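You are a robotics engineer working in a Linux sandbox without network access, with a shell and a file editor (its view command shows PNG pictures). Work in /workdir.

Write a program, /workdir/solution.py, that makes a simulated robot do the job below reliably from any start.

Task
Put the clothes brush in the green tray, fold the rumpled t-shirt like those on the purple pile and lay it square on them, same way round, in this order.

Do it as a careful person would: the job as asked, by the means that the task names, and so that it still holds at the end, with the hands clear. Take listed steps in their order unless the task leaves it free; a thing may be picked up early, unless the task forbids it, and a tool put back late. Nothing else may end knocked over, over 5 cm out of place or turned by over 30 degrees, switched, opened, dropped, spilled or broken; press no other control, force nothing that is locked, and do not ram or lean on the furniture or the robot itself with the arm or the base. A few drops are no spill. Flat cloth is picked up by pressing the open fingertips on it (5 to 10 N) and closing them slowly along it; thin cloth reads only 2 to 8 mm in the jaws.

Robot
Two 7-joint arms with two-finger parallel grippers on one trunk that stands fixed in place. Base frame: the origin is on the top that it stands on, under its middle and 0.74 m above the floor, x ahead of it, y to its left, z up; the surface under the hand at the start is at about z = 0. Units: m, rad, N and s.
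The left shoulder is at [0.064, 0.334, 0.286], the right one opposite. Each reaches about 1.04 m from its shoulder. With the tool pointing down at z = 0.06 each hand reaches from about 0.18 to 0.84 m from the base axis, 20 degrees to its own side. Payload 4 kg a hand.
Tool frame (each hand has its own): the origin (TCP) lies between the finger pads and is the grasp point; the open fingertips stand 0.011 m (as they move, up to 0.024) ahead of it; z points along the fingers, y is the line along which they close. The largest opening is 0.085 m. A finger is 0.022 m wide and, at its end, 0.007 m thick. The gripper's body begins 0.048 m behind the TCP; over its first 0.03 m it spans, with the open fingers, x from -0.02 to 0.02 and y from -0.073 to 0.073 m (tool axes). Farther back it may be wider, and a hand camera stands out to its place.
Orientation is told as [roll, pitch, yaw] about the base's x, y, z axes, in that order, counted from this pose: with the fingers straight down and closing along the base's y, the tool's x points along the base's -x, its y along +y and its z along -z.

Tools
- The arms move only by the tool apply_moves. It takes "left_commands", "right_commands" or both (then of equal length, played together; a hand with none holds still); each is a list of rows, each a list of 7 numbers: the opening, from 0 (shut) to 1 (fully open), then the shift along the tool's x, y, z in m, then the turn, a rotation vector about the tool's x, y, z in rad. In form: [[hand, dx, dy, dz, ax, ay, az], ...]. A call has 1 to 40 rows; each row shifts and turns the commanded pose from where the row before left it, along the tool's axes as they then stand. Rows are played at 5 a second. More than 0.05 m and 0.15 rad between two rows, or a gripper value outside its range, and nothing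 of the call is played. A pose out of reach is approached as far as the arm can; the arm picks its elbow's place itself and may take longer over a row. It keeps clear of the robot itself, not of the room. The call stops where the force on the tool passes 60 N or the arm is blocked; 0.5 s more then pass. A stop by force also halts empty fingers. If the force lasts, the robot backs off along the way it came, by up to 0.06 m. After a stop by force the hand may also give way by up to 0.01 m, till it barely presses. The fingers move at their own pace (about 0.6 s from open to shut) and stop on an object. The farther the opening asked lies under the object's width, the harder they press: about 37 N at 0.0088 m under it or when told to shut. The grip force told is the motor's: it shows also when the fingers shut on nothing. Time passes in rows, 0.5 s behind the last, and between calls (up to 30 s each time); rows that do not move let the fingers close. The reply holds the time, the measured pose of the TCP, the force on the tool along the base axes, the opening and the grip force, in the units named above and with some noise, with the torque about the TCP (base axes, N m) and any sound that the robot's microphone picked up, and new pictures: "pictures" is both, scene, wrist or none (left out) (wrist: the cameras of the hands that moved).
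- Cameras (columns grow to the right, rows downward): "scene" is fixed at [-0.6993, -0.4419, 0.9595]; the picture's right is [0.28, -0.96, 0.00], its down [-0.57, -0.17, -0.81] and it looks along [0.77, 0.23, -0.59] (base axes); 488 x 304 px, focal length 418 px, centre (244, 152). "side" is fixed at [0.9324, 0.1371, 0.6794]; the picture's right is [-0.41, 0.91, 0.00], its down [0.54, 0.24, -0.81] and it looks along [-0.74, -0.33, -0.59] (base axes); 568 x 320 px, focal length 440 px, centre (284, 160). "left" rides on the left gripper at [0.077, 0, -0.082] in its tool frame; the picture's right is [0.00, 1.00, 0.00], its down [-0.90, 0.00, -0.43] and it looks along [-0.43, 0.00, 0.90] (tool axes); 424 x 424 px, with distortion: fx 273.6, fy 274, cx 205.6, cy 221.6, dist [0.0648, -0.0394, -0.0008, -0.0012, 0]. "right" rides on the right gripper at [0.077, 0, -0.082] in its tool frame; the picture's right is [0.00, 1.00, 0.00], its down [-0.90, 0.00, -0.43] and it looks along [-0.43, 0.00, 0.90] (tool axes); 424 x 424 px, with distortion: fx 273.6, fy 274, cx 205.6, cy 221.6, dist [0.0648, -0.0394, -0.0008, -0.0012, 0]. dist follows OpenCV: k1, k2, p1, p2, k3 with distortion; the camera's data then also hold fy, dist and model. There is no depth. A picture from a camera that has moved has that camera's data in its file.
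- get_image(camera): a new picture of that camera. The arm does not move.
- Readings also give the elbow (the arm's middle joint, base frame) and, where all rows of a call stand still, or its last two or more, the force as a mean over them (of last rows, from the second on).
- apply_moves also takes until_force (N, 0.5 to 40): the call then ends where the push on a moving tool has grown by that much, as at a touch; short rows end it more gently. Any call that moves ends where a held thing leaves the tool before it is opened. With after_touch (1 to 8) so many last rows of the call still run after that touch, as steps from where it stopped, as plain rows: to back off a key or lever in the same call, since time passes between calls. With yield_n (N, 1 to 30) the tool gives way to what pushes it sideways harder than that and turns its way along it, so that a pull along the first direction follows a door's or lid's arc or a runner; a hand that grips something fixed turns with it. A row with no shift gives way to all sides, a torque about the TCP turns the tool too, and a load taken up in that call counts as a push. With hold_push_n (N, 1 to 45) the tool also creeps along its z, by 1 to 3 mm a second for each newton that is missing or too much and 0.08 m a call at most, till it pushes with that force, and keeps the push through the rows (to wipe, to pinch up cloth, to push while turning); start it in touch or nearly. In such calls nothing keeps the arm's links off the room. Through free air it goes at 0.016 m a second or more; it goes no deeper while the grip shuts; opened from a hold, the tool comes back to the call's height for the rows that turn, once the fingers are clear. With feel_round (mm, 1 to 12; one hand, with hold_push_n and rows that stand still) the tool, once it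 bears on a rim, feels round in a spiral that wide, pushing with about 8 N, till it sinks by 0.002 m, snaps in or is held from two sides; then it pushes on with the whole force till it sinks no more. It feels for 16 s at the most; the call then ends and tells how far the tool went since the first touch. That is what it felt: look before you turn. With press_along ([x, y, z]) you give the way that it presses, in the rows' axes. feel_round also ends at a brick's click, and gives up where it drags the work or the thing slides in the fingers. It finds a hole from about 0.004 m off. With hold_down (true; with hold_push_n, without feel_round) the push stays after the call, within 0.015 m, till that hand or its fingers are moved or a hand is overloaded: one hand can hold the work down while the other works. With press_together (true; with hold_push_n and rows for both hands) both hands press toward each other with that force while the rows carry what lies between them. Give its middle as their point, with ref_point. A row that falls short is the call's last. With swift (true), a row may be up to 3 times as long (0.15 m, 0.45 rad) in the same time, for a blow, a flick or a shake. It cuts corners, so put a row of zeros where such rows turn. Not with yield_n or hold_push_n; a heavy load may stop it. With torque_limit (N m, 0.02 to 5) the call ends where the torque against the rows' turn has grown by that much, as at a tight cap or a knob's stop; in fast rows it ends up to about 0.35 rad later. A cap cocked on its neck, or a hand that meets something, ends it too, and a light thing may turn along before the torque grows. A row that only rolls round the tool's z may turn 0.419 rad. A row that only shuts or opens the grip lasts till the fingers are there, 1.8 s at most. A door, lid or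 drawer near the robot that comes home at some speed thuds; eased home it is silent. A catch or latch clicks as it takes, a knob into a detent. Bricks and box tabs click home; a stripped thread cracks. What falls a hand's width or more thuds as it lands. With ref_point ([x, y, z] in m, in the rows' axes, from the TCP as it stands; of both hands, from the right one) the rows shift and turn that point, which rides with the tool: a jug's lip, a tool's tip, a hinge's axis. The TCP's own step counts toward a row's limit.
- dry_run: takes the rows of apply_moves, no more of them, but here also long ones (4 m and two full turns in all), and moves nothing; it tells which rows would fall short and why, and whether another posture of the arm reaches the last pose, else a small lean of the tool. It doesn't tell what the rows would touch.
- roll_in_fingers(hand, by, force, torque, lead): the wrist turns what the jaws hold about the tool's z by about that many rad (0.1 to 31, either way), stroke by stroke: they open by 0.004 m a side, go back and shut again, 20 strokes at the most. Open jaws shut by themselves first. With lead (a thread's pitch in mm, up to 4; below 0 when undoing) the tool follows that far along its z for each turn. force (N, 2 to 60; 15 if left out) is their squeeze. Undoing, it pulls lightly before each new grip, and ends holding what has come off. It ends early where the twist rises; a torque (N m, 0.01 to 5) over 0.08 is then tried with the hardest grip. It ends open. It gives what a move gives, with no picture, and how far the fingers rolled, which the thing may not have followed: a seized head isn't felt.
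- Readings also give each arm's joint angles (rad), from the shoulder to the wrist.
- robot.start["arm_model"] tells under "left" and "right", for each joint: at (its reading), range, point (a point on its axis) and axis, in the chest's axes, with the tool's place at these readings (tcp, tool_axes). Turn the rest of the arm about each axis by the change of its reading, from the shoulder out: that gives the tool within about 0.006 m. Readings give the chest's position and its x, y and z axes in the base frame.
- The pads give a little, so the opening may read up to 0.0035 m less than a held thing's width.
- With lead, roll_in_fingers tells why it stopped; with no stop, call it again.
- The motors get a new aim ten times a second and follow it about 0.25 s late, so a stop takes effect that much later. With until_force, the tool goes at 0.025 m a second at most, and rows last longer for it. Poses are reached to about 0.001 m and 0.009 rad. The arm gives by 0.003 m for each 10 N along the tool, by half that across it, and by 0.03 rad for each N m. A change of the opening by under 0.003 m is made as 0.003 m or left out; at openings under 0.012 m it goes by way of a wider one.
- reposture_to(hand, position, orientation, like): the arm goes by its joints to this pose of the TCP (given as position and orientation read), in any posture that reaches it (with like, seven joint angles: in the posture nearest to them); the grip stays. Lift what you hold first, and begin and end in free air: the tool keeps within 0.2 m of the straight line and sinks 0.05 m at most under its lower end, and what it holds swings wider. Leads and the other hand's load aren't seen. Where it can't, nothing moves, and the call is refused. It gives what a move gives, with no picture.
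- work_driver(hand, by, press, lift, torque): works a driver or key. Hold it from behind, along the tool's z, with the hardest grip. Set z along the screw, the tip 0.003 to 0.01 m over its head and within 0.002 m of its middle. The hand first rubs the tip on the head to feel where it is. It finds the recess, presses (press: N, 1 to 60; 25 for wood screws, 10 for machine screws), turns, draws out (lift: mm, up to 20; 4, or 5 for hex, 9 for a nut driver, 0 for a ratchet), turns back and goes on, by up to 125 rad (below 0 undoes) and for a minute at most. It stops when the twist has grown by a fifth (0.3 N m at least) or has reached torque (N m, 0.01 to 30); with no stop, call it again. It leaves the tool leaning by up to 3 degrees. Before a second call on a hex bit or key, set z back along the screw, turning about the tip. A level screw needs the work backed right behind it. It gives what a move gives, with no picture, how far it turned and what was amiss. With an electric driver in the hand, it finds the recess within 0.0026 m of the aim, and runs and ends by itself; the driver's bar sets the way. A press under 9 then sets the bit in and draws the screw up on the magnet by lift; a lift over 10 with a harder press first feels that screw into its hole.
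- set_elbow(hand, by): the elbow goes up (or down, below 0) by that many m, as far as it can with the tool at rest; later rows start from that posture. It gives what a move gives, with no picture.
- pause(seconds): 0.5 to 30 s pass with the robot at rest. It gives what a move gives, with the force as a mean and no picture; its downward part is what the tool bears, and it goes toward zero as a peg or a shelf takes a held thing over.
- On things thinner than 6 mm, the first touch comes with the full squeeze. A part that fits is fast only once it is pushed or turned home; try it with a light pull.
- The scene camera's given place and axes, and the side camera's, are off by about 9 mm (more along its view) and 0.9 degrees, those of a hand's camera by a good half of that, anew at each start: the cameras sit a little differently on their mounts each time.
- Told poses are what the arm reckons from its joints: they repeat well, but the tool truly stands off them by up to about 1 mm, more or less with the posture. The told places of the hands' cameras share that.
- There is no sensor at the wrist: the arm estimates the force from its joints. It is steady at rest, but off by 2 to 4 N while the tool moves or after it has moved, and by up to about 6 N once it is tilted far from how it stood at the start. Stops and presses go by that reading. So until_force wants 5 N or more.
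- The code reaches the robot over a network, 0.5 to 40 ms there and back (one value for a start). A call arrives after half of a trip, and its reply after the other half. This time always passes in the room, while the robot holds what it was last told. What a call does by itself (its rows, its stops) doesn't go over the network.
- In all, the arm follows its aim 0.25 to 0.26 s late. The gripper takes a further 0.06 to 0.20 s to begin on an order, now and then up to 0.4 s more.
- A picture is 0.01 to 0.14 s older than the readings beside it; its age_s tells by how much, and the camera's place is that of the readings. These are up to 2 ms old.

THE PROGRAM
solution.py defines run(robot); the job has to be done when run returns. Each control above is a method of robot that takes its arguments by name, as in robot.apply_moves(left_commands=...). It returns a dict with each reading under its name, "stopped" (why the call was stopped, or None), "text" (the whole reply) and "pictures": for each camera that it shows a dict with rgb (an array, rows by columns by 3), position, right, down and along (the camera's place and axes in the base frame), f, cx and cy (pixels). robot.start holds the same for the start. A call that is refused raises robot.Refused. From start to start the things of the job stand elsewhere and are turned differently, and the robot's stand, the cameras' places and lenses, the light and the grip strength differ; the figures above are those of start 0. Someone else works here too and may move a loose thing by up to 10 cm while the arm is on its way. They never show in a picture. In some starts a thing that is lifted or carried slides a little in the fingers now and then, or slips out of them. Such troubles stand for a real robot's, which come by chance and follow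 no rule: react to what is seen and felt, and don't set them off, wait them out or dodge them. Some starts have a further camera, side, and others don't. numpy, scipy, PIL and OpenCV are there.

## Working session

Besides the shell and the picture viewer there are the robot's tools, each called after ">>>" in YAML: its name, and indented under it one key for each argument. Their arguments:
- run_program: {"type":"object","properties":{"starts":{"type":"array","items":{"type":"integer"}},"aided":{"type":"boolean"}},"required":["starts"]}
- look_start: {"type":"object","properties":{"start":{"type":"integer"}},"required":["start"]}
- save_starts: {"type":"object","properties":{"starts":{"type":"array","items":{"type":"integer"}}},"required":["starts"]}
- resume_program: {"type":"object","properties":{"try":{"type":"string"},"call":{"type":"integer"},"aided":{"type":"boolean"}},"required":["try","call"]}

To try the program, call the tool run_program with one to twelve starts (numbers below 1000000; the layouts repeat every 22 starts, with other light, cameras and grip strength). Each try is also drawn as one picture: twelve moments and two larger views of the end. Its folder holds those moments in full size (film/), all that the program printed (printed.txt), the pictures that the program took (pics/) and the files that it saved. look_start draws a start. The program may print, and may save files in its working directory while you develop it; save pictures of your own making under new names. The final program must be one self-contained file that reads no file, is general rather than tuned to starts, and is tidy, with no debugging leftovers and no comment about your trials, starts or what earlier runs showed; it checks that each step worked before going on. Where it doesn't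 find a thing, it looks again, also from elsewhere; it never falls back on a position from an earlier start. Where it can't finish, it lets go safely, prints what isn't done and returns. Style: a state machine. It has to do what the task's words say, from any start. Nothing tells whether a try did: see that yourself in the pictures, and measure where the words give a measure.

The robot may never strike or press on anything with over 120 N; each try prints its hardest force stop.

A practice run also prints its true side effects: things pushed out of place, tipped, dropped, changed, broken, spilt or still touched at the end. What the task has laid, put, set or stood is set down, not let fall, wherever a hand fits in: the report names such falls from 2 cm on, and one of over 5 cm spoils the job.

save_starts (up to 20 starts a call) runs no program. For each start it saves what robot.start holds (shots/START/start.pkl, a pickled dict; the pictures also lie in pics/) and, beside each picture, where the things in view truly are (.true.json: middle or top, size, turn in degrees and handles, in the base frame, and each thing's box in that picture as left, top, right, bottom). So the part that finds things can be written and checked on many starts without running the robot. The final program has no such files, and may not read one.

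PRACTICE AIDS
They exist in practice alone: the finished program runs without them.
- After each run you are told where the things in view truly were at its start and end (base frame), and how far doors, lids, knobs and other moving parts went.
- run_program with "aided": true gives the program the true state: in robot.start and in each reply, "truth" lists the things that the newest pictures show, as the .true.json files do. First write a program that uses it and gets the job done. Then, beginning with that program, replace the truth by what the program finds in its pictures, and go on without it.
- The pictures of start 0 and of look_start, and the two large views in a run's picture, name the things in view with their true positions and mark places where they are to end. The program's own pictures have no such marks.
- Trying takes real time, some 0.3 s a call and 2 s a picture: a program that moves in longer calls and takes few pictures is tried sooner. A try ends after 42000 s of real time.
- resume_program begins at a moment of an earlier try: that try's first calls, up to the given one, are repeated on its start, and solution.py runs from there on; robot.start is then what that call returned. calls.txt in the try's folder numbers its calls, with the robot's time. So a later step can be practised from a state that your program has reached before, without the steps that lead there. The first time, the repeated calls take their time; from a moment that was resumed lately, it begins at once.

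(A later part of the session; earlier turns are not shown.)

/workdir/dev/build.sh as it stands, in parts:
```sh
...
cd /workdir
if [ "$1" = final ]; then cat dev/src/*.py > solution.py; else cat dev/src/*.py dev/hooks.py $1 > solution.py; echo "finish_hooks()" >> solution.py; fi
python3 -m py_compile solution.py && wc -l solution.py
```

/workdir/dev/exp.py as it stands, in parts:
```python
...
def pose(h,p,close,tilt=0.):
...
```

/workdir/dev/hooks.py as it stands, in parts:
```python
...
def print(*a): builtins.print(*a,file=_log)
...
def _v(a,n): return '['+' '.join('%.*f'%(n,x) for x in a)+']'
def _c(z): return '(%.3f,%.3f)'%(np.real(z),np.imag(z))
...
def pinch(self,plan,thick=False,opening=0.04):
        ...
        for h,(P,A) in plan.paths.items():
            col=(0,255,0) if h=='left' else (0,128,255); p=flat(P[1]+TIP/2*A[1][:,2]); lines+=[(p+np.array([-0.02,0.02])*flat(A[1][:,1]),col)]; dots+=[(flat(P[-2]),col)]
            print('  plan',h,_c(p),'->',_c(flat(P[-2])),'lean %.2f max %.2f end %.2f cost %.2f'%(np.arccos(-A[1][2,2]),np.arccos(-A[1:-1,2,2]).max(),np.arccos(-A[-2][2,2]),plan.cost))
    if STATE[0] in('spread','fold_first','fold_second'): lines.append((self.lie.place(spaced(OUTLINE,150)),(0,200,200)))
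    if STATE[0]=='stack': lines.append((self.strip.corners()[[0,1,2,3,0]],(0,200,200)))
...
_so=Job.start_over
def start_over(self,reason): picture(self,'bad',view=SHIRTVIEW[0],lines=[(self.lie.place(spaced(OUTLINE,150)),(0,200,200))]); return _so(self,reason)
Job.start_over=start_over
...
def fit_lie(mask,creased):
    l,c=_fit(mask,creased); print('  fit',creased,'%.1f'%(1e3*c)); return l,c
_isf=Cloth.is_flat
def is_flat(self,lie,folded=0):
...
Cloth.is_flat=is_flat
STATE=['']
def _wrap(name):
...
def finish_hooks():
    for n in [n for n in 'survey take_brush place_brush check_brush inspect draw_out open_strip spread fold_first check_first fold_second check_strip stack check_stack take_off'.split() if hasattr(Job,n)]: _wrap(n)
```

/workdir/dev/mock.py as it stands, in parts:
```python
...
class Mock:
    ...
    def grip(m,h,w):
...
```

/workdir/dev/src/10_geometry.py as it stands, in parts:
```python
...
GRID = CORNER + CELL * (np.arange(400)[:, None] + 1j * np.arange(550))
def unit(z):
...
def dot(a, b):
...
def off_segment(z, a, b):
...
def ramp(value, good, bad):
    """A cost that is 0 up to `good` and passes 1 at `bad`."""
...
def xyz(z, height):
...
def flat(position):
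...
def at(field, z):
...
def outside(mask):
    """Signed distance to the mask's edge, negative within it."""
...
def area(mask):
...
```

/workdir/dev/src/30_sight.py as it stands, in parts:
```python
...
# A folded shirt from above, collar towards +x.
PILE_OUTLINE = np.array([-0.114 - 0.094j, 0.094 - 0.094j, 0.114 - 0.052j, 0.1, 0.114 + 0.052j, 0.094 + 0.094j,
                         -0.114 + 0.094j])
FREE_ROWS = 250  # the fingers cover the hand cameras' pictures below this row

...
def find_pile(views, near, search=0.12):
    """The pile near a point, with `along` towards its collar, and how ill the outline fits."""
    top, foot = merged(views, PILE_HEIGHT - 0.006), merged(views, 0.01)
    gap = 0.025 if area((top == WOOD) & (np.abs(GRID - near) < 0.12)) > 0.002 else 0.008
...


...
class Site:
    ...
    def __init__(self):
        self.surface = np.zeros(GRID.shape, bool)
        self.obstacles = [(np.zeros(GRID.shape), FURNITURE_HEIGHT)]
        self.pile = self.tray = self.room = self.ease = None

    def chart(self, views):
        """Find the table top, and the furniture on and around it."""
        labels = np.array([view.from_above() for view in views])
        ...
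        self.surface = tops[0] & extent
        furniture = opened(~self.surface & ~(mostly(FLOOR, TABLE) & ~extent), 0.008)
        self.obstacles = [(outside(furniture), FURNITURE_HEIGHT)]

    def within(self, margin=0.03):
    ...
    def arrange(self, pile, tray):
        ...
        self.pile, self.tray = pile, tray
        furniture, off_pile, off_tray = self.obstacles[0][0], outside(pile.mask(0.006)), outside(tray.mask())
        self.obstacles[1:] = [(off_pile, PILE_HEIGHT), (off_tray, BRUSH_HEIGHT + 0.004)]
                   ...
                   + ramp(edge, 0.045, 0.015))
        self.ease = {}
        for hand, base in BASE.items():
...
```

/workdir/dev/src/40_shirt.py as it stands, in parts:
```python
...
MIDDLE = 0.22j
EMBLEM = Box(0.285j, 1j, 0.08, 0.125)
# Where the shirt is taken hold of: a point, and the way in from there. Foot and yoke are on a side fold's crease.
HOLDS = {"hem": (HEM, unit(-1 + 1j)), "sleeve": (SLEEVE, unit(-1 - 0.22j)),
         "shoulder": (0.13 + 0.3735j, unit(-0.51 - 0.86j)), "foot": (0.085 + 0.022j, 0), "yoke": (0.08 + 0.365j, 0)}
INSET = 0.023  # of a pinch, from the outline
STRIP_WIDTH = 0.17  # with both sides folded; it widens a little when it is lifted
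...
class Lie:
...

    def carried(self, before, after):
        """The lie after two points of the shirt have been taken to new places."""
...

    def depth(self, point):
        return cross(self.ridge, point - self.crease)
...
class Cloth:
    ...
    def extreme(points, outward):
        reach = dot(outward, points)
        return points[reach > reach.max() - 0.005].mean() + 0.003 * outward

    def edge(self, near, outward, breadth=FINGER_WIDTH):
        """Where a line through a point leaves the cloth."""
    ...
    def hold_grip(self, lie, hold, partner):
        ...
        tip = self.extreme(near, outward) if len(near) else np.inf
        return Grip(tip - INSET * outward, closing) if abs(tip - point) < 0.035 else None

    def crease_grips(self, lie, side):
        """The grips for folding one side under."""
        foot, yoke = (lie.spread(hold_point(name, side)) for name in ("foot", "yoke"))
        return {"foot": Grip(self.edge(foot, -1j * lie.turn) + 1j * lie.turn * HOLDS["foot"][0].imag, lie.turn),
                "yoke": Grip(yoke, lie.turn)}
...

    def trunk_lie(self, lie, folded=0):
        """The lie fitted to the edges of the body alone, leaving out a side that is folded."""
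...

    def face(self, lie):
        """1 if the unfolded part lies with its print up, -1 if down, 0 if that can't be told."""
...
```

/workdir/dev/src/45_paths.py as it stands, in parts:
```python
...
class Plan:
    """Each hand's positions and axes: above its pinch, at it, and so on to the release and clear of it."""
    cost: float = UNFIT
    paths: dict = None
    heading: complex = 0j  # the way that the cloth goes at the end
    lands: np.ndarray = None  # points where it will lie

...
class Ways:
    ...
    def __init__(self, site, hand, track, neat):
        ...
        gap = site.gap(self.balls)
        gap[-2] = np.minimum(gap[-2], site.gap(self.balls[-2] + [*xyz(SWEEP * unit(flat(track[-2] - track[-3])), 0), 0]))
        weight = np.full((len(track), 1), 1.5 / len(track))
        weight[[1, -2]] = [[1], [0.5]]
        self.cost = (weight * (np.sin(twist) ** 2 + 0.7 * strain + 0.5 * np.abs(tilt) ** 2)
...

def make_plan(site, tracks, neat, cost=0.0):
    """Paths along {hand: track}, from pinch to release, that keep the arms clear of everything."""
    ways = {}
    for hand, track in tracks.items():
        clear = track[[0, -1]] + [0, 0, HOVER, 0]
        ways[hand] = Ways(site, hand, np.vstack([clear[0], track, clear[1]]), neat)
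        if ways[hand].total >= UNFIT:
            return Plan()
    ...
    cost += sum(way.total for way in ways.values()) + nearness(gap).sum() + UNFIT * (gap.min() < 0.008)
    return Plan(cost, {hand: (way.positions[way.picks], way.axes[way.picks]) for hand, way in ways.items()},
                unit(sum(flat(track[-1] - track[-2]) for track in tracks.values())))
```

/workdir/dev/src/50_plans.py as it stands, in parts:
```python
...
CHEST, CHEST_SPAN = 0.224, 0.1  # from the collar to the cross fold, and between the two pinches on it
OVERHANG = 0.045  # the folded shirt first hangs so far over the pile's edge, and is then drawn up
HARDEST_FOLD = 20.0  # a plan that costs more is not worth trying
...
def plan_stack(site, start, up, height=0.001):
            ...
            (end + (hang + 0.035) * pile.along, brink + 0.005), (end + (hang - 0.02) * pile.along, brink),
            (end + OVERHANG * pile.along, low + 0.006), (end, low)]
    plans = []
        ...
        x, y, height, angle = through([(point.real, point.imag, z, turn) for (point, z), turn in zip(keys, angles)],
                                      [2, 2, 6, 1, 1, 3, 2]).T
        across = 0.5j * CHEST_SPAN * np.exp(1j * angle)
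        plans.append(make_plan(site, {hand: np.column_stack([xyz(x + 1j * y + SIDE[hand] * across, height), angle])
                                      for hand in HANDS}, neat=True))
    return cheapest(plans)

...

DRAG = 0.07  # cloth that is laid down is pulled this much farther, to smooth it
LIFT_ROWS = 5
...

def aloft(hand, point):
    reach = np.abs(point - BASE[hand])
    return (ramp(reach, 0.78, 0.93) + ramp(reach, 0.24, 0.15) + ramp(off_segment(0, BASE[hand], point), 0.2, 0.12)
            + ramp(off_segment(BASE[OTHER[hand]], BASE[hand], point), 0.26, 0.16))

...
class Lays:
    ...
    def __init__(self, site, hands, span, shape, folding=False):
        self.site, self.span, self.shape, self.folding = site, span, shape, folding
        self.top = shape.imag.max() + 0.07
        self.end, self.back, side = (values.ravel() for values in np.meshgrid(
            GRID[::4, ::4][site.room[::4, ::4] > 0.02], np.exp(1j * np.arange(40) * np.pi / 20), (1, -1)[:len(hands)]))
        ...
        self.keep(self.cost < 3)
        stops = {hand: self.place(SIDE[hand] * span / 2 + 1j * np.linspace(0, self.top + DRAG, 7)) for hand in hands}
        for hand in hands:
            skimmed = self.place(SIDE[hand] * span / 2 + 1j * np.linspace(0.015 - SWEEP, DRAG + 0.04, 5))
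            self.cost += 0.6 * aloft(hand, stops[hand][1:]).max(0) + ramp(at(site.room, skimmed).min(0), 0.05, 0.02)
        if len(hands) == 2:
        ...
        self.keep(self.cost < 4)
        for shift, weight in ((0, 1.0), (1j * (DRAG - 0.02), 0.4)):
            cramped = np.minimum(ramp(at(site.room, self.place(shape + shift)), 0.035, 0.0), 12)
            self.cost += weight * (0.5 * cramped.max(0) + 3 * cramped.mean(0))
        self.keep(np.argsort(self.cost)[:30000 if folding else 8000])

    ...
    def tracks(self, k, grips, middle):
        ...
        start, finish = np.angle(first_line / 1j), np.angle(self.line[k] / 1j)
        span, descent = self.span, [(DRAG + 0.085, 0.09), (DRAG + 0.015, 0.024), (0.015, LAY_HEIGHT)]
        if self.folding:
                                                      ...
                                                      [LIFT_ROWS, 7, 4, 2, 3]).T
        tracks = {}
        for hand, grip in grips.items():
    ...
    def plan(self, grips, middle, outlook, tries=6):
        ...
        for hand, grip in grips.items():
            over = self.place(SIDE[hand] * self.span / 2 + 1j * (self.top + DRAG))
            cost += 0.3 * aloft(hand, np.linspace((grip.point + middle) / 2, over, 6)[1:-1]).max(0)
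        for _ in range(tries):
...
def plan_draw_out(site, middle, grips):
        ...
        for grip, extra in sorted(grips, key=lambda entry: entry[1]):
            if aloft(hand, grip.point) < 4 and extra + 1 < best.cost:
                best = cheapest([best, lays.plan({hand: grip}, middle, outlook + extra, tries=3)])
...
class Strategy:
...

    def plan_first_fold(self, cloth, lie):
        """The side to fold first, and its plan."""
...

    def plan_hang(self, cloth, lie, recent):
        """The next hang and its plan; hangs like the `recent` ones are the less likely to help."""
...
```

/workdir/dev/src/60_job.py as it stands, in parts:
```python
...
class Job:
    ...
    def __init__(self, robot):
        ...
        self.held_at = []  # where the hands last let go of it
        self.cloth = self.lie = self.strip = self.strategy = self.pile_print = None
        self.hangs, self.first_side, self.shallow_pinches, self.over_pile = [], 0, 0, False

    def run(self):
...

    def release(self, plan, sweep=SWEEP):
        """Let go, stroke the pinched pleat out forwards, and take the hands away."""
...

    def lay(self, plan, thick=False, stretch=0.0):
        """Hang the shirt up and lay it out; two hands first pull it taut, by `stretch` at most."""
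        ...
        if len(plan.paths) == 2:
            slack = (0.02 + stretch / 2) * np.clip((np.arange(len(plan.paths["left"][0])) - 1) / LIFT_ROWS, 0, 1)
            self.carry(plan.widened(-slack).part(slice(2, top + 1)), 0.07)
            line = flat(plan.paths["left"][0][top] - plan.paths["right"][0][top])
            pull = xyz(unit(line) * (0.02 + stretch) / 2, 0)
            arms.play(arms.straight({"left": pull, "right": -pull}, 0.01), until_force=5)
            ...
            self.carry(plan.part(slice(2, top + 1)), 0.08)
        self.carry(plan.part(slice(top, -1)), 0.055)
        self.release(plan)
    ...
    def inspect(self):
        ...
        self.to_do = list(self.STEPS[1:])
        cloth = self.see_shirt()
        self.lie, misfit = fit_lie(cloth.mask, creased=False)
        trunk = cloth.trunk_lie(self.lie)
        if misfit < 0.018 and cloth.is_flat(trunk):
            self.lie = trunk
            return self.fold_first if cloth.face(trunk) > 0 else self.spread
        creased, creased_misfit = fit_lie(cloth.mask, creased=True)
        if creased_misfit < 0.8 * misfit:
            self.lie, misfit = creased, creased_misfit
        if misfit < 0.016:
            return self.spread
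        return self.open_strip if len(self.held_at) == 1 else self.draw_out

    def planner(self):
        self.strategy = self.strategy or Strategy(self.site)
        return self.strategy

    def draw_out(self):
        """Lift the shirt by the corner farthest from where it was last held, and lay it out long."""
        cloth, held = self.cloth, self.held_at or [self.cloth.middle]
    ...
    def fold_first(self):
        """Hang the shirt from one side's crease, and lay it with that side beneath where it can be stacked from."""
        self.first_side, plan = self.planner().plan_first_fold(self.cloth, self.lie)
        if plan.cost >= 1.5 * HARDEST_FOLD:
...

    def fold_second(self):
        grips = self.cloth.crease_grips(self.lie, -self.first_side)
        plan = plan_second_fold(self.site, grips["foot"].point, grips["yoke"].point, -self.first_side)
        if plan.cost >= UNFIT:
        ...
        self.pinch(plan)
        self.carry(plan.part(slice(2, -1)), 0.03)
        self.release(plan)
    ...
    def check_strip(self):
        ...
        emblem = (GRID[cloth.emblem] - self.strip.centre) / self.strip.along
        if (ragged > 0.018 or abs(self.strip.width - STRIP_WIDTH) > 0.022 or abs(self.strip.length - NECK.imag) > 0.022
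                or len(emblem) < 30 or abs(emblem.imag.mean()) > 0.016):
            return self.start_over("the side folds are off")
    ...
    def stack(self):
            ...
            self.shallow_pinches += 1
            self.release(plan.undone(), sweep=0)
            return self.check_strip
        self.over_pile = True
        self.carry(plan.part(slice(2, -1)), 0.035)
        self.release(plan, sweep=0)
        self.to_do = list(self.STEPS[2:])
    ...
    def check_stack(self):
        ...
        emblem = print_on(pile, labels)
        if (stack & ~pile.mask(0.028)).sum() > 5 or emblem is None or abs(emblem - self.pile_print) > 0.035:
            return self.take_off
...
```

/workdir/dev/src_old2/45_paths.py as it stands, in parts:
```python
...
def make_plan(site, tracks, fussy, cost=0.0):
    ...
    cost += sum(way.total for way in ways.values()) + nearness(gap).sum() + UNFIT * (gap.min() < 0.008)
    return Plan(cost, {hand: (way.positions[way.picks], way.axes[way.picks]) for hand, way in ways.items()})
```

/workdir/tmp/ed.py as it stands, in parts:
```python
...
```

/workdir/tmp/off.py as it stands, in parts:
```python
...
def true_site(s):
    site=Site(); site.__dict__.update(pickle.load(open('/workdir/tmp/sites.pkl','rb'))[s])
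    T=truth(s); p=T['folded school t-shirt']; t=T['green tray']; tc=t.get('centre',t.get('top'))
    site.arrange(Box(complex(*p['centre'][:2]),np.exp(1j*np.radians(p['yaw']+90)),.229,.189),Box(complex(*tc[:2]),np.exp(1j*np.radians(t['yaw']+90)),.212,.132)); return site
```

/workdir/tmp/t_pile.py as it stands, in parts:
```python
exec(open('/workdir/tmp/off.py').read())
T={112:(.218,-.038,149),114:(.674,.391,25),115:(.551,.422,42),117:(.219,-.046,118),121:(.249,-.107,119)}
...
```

View /workdir/tmp/a.png

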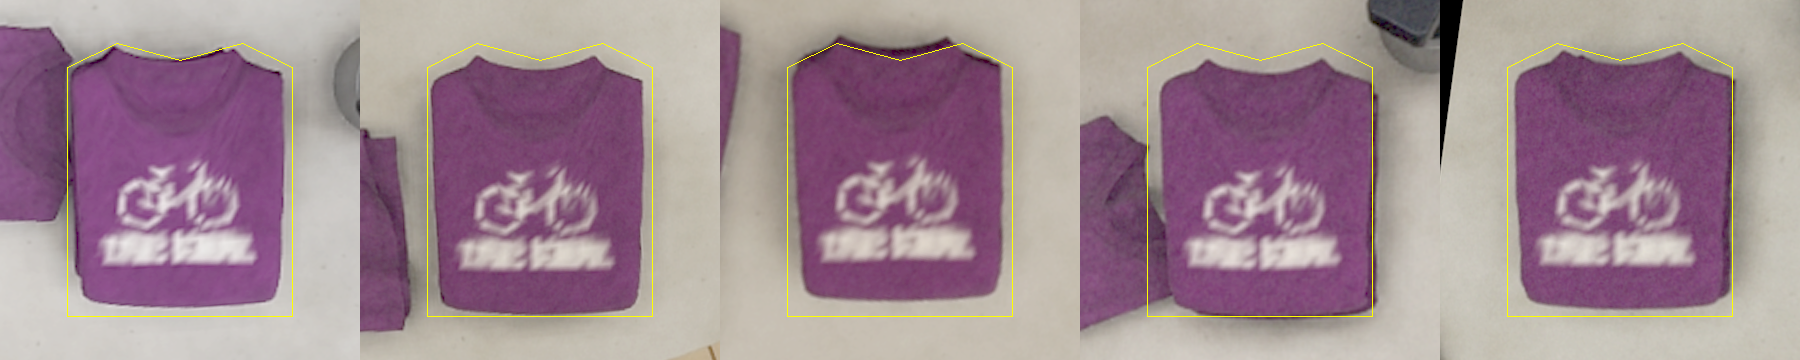

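```bash
cd /workdir && cp -r dev/src dev/src_old4 && python3 - <<'E'
exec(open('tmp/ed.py').read())
# --- sight
cut(V,"PILE_OUTLINE = np.array(","FREE_ROWS",'''PILE_OUTLINE = np.array([-0.11, -0.107 - 0.083j, 0.09 - 0.09j, 0.109 - 0.049j, 0.098, 0.109 + 0.049j, 0.09 + 0.09j,
                         -0.107 + 0.083j])
''')
sub(V,"top, foot = merged(views, PILE_HEIGHT - 0.006), merged(views, 0.01)","top, foot = merged(views, PILE_HEIGHT - 0.012), merged(views, 0.01)")
sub(V,'''        self.obstacles = [(np.zeros(GRID.shape), FURNITURE_HEIGHT)]
        self.pile = self.tray = self.room = self.ease = None
''','''        self.furniture, self.tall = np.zeros(GRID.shape), np.ones(GRID.shape)  # distances from them
        self.obstacles = [(self.furniture, FURNITURE_HEIGHT)]
        self.pile = self.tray = self.clear = self.room = self.ease = None
''')
sub(V,'''        """Find the table top, and the furniture on and around it."""''','''        """Find the table top, and the furniture on and around it. What stands beyond the table may be tall."""''')
sub(V,'''        furniture = opened(~self.surface & ~(mostly(FLOOR, TABLE) & ~extent), 0.008)
        self.obstacles = [(outside(furniture), FURNITURE_HEIGHT)]
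''','''        self.furniture = outside(opened(~self.surface & ~(mostly(FLOOR, TABLE) & ~extent), 0.008))
        own_space = np.min([np.abs(GRID - base) for base in BASE.values()], 0) < 0.39
        self.tall = outside((outside(extent) > 0.06) & (self.furniture < 0.1) & ~own_space)
        self.obstacles = [(self.furniture, FURNITURE_HEIGHT), (self.tall, 2.0)]
''')
cut(V,"        furniture, off_pile, off_tray = self.obstacles[0][0]","        self.ease = {}",'''        off_pile, off_tray, edge = outside(pile.mask(0.006)), outside(tray.mask()), -outside(self.surface)
        self.obstacles[2:] = [(off_pile, PILE_HEIGHT), (off_tray, BRUSH_HEIGHT + 0.004)]
        self.clear = np.min([self.furniture, off_pile, off_tray,
                             *(np.abs(GRID - point) - 0.055 for point in (0, *BASE.values()))], 0)
        self.room = np.minimum(self.clear, edge + 0.015)
        cramped = (ramp(self.furniture, 0.11, 0.06) + ramp(off_pile, 0.06, 0.025) + ramp(off_tray, 0.05, 0.02)
                   + ramp(edge, 0.045, 0.015))
''')
# --- shirt
sub(S,'EMBLEM = Box(0.285j, 1j, 0.08, 0.125)','EMBLEM, EMBLEM_MIDDLE = Box(0.285j, 1j, 0.08, 0.125), 0.274j')
sub(S,'"foot": (0.085 + 0.022j, 0), "yoke": (0.08 + 0.365j, 0)}','"foot": (0.076 + 0.022j, 0), "yoke": (0.07 + 0.365j, 0)}')
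sub(S,'INSET = 0.023  # of a pinch, from the outline','INSET = 0.024  # of a pinch, from the outline')
sub(S,'''        reach = dot(outward, points)
        return points[reach > reach.max() - 0.005].mean() + 0.003 * outward
''','''        reach = dot(outward, points)
        foremost = (reach > reach.max() - 0.005) & (np.abs(points - points[reach.argmax()]) < 0.04)
        return points[foremost].mean() + 0.003 * outward
''')
sub(S,'''        return Grip(tip - INSET * outward, closing) if abs(tip - point) < 0.035 else None
''','''        if hold[0] == "hem":
            closing = outward  # a pleat along the hem would roll it up
        return Grip(tip - INSET * outward, closing) if abs(tip - point) < 0.035 else None
''')
sub(S,'''    def crease_grips(self, lie, side):
        """The grips for folding one side under."""
        foot, yoke = (lie.spread(hold_point(name, side)) for name in ("foot", "yoke"))
''','''    def crease_grips(self, lie, side, outset=0.0):
        """The grips for folding one side under."""
        foot, yoke = (lie.spread(hold_point(name, side) + side * outset) for name in ("foot", "yoke"))
''')
cut(S,"    def trunk_lie(self","    def face(self",'''    def trunk_lie(self, pivot, near, turn=0j, side=0):
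        """The lie that puts an own point near a place and fits the body's edges, or those of one side of it."""
        trunk = spaced(OUTLINE, 100)
        trunk = trunk[(np.abs(trunk.real) < HEM + 0.001) & (side * trunk.real > -0.055)]
        centre, turn, _ = fit_outline(trunk - pivot, self.mask, self.hidden, near, 0.03, turn)
        return Lie(centre - turn * pivot, turn)

    def is_flat(self, lie, side):
        """Whether one side of the body and its middle lie flat; the sleeve may be tucked in."""
        off, across = lie.off(GRID), side * lie.own(GRID).real
        missing = (outside(self.mask | self.hidden) > 0.004) & (off < -0.01) & (across > -0.055) & (across < 0.125)
        return area(missing) < 2e-4 and area(self.mask & (off > 0.025) & (across > -0.055)) < 3e-4

    def ready_side(self, side):
        """The lie of the shirt if it is face up and this side can be folded, or else None."""
        if area(self.emblem) < 8e-4:
            return None
        emblem = GRID[self.emblem].mean()
        lie = self.trunk_lie(EMBLEM_MIDDLE, emblem, side=side)
        return lie if abs(lie.own(emblem) - EMBLEM_MIDDLE) < 0.024 and self.is_flat(lie, side) else None

    def is_folded(self, lie, side):
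        """Whether this side is folded at its crease, and the other side's sleeve lies out."""
        sleeve = lie.spread(-side * 0.176 + 1j * np.linspace(0.25, 0.34, 10))
        beyond = self.mask & (side * lie.own(GRID).real > STRIP_WIDTH / 2 + 0.017)
        return area(beyond) < 3e-4 and at(self.mask | self.hidden, sleeve).any()

''')
# --- paths
sub(W,'''    """Each hand's positions and axes: above its pinch, at it, and so on to the release and clear of it."""
    cost: float = UNFIT
    paths: dict = None
    heading: complex = 0j  # the way that the cloth goes at the end
''','''    """Each hand's positions and axes: above its pinch, at it, and so on to the release, the sweep and above that."""
    cost: float = UNFIT
    paths: dict = None
''')
sub(W,'''        gap[-2] = np.minimum(gap[-2], site.gap(self.balls[-2] + [*xyz(SWEEP * unit(flat(track[-2] - track[-3])), 0), 0]))
''','')
sub(W,"weight[[1, -2]] = [[1], [0.5]]","weight[[1, -3]] = [[1], [0.5]]")
sub(W,'''def make_plan(site, tracks, neat, cost=0.0):''','''def make_plan(site, tracks, neat, cost=0.0, sweep=SWEEP):''')
sub(W,'''    ways = {}
    for hand, track in tracks.items():
        clear = track[[0, -1]] + [0, 0, HOVER, 0]
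        ways[hand] = Ways(site, hand, np.vstack([clear[0], track, clear[1]]), neat)
''','''    ways, heading = {}, unit(sum(flat(track[-1] - track[-2]) for track in tracks.values()))
    for hand, track in tracks.items():
        swept, above = track[-1] + [*xyz(sweep * heading, 0.004), 0], np.array([0, 0, HOVER, 0])
        ways[hand] = Ways(site, hand, np.vstack([track[0] + above, track, swept, swept + above]), neat)
''')
sub(W,'''for hand, way in ways.items()},
                unit(sum(flat(track[-1] - track[-2]) for track in tracks.values())))''','''for hand, way in ways.items()})''')
# --- plans
sub(P,"OVERHANG = 0.045 ","OVERHANG = 0.03 ")
sub(P,"(end + OVERHANG * pile.along, low + 0.006), (end, low)]","(end + 0.015 * pile.along, low + 0.006), (end, low)]")
sub(P,"[2, 2, 6, 1, 1, 3, 2]).T","[2, 2, 6, 1, 1, 4, 1]).T")
sub(P,"for hand in HANDS}, neat=True))\n    return cheapest(plans)","for hand in HANDS}, neat=True, sweep=0))\n    return cheapest(plans)")
sub(P,"DRAG = 0.07 ","DRAG = 0.055 ")
sub(P,'''def aloft(hand, point):
    reach = np.abs(point - BASE[hand])
''','''def aloft(site, hand, point):
    """A rough cost of a hand being high above a point."""
    reach = np.abs(point - BASE[hand])
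''')
sub(P,"+ ramp(off_segment(BASE[OTHER[hand]], BASE[hand], point), 0.26, 0.16))","+ ramp(off_segment(BASE[OTHER[hand]], BASE[hand], point), 0.26, 0.16) + ramp(at(site.tall, point), 0.08, 0.05))")
sub(P,"        self.top = shape.imag.max() + 0.07\n","        self.length = shape.imag.max()\n        self.rear = self.length + DRAG + 0.03  # so far behind its place the cloth is let down\n")
sub(P,"np.linspace(0, self.top + DRAG, 7)) for hand in hands}","np.linspace(0, self.rear, 7)) for hand in hands}")
sub(P,"0.6 * aloft(hand, stops[hand][1:])","0.6 * aloft(site, hand, stops[hand][1:])")
cut(P,"        for shift, weight in ((0, 1.0)","        self.keep(np.argsort",'''        for room, shift, weight, most in ((site.room, 0, 1.0, 0.03), (site.clear, 1j * (DRAG + 0.015), 0.5, 0.07)):
            room = at(room, self.place(shape + shift))
            cramped = ramp(room, 0.035, 0.0)
            self.cost += weight * (0.5 * cramped.max(0) + 3 * cramped.mean(0))
            self.keep(room.min(0) > -most)
''')
cut(P,"        span, descent = self.span,","        tracks = {}",'''        top = self.length + 0.07
        # The way down: distance behind the place, height, and the rows that lead there.
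        descent = [(self.rear, top, 7), (self.rear - 0.01, self.length + 0.02, 1)]
        if self.folding:
            span = abs(first_line) + TAUT
            descent += [(DRAG + 0.175, 0.16, 2), (*TUCK[0], 2), (*TUCK[1], 4)]
        else:
            span = self.span
            descent += [(DRAG + 0.09, 0.09, 4), (DRAG + 0.035, 0.035, 2), (0.035, 0.03, 2), (0.015, LAY_HEIGHT, 1)]
        keys = [(centre, low, start, abs(first_line), 1), ((centre + middle) / 2, top + low, start, span, 0)]
        keys += [(self.end[k] + behind * self.back[k], height, finish, span, 0) for behind, height, _ in descent]
        x, y, height, angle, width, twisted = through([(point.real, point.imag, *rest) for point, *rest in keys],
                                                      [LIFT_ROWS] + [rows for _, _, rows in descent]).T
''')
sub(P,"over = self.place(SIDE[hand] * self.span / 2 + 1j * (self.top + DRAG))","over = self.place(SIDE[hand] * self.span / 2 + 1j * self.rear)")
sub(P,"0.3 * aloft(hand, np.linspace(","0.3 * aloft(self.site, hand, np.linspace(")
sub(P,"if aloft(hand, grip.point) < 4","if aloft(site, hand, grip.point) < 4")
cut(P,"    def plan_first_fold(self","    def plan_hang(",'''    def plan_first_fold(self, cloth, ready):
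        """Of the {side: lie} that are ready, the side to fold first, and its plan."""
        options = []
        for fold in FOLDS:
            side = fold[0][1]
            if side in ready:
                grips = [cloth.crease_grips(ready[side], side)[name] for name, _ in fold]
                if two_hands(self.site, grips[0].point, grips[1].point) < 12:
                    lays = self.lays[self.kind(fold)]
                    options.append((side, lays.plan(dict(zip(HANDS, grips)), cloth.middle, self.outlook[fold], tries=4)))
        return min(options, key=lambda option: option[1].cost, default=(0, Plan()))

''')
# --- job
sub(J,"        self.cloth = self.lie = self.strip = self.strategy = self.pile_print = None\n        self.hangs, self.first_side, self.shallow_pinches, self.over_pile = [], 0, 0, False\n",
"        self.cloth = self.lie = self.ready = self.strip = self.strategy = self.pile_print = None\n        self.hangs, self.first_side, self.first_folds, self.shallow_pinches, self.over_pile = [], 0, 0, 0, False\n")
cut(J,"    def release(self","    def lay(self",'''    def release(self, plan):
        """Let go, stroke the pinched pleat out forwards, and take the hands away."""
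        arms, hands = self.arms, list(plan.paths)
        self.held_at = [flat(arms.pose[hand][0]) for hand in hands]
        arms.set_fingers(hands, 0.024)
        arms.trace(plan.part(slice(-2, -1)), 0.016)
        arms.trace({hand: ([positions[-2] + [0, 0, 0.04], positions[-1]], axes[-2:])
                    for hand, (positions, axes) in plan.paths.items()}, 0.045)

''')
sub(J,"slack = (0.02 + stretch / 2) * np.clip(","slack = (0.045 + stretch / 2) * np.clip(")
sub(J,"pull = xyz(unit(line) * (0.02 + stretch) / 2, 0)","pull = xyz(unit(line) * (0.045 + stretch) / 2, 0)")
sub(J,"self.carry(plan.part(slice(top, -1)), 0.055)","self.carry(plan.part(slice(top, -2)), 0.055)")
cut(J,'''        cloth = self.see_shirt()
        self.lie, misfit = fit_lie''',"    def planner(self)",'''        cloth = self.see_shirt()
        self.ready = {side: lie for side in (1, -1) if (lie := cloth.ready_side(side))}
        return self.fold_first if self.ready and self.first_folds < 3 else self.make_out

    def make_out(self):
        """Find the shirt's parts in its silhouette, if they can be told."""
        cloth, self.first_folds = self.cloth, 0
        plain, misfit = fit_lie(cloth.mask, creased=False)
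        self.lie = cloth.trunk_lie(MIDDLE, plain.spread(MIDDLE), plain.turn)
        if misfit < 0.024 and cloth.is_flat(self.lie, 1) and cloth.is_flat(self.lie, -1):
            return self.spread
        creased, creased_misfit = fit_lie(cloth.mask, creased=True)
        self.lie, misfit = (creased, creased_misfit) if creased_misfit < 0.8 * misfit else (plain, misfit)
        if misfit < 0.016:
            return self.spread
        self.lie = None
        return self.open_strip if len(self.held_at) == 1 else self.draw_out

''')
cut(J,"        self.first_side, plan = self.planner()","    def fold_second(self)",'''        self.first_side, plan = self.planner().plan_first_fold(self.cloth, self.ready)
        if plan.cost >= 1.5 * HARDEST_FOLD:
            return self.make_out
        self.first_folds += 1
        self.pinch(plan)
        self.expected = plan.lands
        self.carry(plan.part(slice(2, -7)), 0.045)
        self.carry(plan.part(slice(-7, -2)), 0.03)
        self.release(plan)
        return self.check_first

    def check_first(self):
        self.fallback = self.check_first
        cloth = self.see_shirt()
        self.lie = cloth.ready_side(-self.first_side)
        if not self.lie or not cloth.is_folded(self.lie, self.first_side):
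            return self.start_over("the first side fold is off")
        return self.fold_second

''')
sub(J,'''        grips = self.cloth.crease_grips(self.lie, -self.first_side)
''','''        """Fold the other side under. This crease rolls out less than the first, so it is pinched farther out."""
        grips = self.cloth.crease_grips(self.lie, -self.first_side, outset=0.006)
''')
sub(J,"self.carry(plan.part(slice(2, -1)), 0.03)","self.carry(plan.part(slice(2, -2)), 0.03)")
sub(J,"self.carry(plan.part(slice(2, -1)), 0.035)\n        self.release(plan, sweep=0)","self.carry(plan.part(slice(2, -2)), 0.035)\n        self.release(plan)")
sub(J,"self.release(plan.undone(), sweep=0)","self.release(plan.undone())")
sub(J,"abs(self.strip.width - STRIP_WIDTH) > 0.022 or abs(self.strip.length - NECK.imag) > 0.022\n","not -0.015 < self.strip.width - STRIP_WIDTH < 0.027\n                or abs(self.strip.length - NECK.imag) > 0.025 ")
sub(J,"                or len(emblem) < 30","or len(emblem) < 30")
cut(S,"    def carried(self","    def depth(self","")
sub(J,"if (stack & ~pile.mask(0.028)).sum() > 5","bounds = replace(pile, width=pile.width + 0.01).mask(0.022)\n        if (stack & ~bounds).sum() > 5")
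# --- hooks, tools
H='dev/hooks.py'
sub(H,"dots+=[(flat(P[-2]),col)]","dots+=[(flat(P[-3]),col)]"); sub(H,"'->',_c(flat(P[-2]))","'->',_c(flat(P[-3]))"); sub(H,"np.arccos(-A[-2][2,2])","np.arccos(-A[-3][2,2])")
sub(H,"    if STATE[0] in('spread','fold_first','fold_second')","    if STATE[0]=='fold_first': self.lie=self.ready[self.first_side]\n    if STATE[0] in('spread','fold_first','fold_second')")
sub(H,"lines=[(self.lie.place(spaced(OUTLINE,150)),(0,200,200))]); return _so","lines=[(self.lie.place(spaced(OUTLINE,150)),(0,200,200))] if self.lie else []); return _so")
cut(H,"_isf=Cloth.is_flat","STATE=['']",'''_isf=Cloth.is_folded
def is_folded(self,lie,side):
    r=_isf(self,lie,side); own=lie.own(self.points); print('  folded',r,side,*[_v([1e3*(s*own.real)[np.abs(own.imag-y)<0.012].max(initial=0) for y in(.02,.11,.2,.29,.37)],0) for s in(side,-side)],'y %.0f %.0f'%(1e3*own.imag.min(),1e3*own.imag.max()),'print',_c(lie.own(GRID[self.emblem]).mean()) if self.emblem.any() else '')
    return r
Cloth.is_folded=is_folded
''')
sub(H,"inspect draw_out","inspect make_out draw_out")
sub('tmp/off.py',"    T=truth(s); p=","    site.furniture=site.obstacles[0][0]; site.tall=outside((outside(drawn(hull(GRID[site.surface])))>0.06)&(site.furniture<0.1)&~(np.min([np.abs(GRID-b) for b in BASE.values()],0)<0.39)); site.obstacles=[(site.furniture,FURNITURE_HEIGHT),(site.tall,2.0)]\n    T=truth(s); p=")
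E
sed -n '/def check_strip/,/return self.stack/p' dev/src/60_job.py; cat dev/seq.py
cat > tmp/t_pile2.py <<'E'
__name__='x'; exec(open('/workdir/tmp/t_pile.py').read())
for s,(x,y,a) in T.items():
    v,old=pview(sorted(glob.glob(f'/workdir/runs/030_start{s}/p_*before.pkl'))[-1]); c,al=complex(x,y),np.exp(1j*np.radians(a+90))
    pile,m=find_pile([v],old.centre); print(s,np.round((pile.centre-c)/al,3),'%.1f'%np.degrees(np.angle(pile.along/al)),'%.1f'%(1e3*m))
for s in range(0,22):
    V=views(s); site=true_site(s); p=pick_out_pile(V,site.within()); c,al=site.pile.centre,site.pile.along
    print(s,(np.round(1e3*(p.centre-c)/al),round(np.degrees(np.angle(p.along/al)))) if p else None,end='; ')
E
python3 tmp/t_pile2.py | sed 's/np.complex128//g'
```

```text
    def check_strip(self):
        self.fallback = self.check_strip
        cloth = self.see_shirt()
        self.strip, ragged = cloth.squared(1j * self.lie.turn)
        emblem = (GRID[cloth.emblem] - self.strip.centre) / self.strip.along
        if (ragged > 0.018 or not -0.015 < self.strip.width - STRIP_WIDTH < 0.027
                or abs(self.strip.length - NECK.imag) > 0.025 or len(emblem) < 30 or abs(emblem.imag.mean()) > 0.016):
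            return self.start_over("the side folds are off")
        return self.stack
import sys,glob,re
ab={'draw_out':'D','open_strip':'O','spread':'S','fold_first':'F','fold_second':'G','take_off':'X','stack':'T','end':'E','adjust':'A'}
for d in sorted(glob.glob(f'/workdir/runs/{sys.argv[1]}_start*')):
    out=[]; sb=[]
    for l in open(d+'/log.txt'):
        w=l.split()
        if l.startswith('picture'): out.append(ab.get(w[2],w[2].replace('spread_',''))+(w[3] if len(w)>3 else ''))
        elif l.startswith('  fit'): out.append('(%s)'%w[2].split('.')[0])
        elif l.startswith('  squared'): out.append('{%.0fx%.0f r%s}'%(1e3*float(w[1]),1e3*float(w[3]),w[5]))
        elif re.match(r'[a-zA-Z_ ]+: ',l) and not l.startswith((' ','Not')):
            if l[:70].strip() not in sb: sb.append(l[:70].strip())
            out.append('!%d'%sb.index(l[:70].strip()))
    s=' '.join(out); s=re.sub(r'\(\d+\) \((\d+)\) ',r'[\1]',s); s=re.sub(r'\((\d+)\) ',r'(\1)',s)
    print(d.split('start')[1],s[:420],sb)
112 (0.001-0.001j) 0.2 4.0
114 (-0.004+0j) 0.2 1.7
115 (0.005+0j) 0.8 1.7
117 (-0.006-0.007j) 0.3 3.9
121 (-0.001-0.001j) -0.7 2.8
0 ((-6-3j), 1); 1 ((-1+2j), 2); 2 ((-5+3j), 0); 3 ((1-2j), 0); 4 ((-2+3j), 0); 5 ((-12-6j), 3); 6 ((4+0j), -1); 7 ((-2+2j), 1); 8 ((2+1j), 0); 9 ((1+0j), 1); 10 ((4+0j), 0); 11 ((5-4j), 1); 12 ((-1-2j), 2); 13 ((-8-10j), 2); 14 ((-2+3j), 0); 15 ((-0-2j), 1); 16 ((2+2j), 0); 17 ((1-1j), -1); 18 ((-7-6j), 2); 19 ((-11+3j), 1); 20 ((-1-1j), 2); 21 ((-3-0j), 0); 
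```

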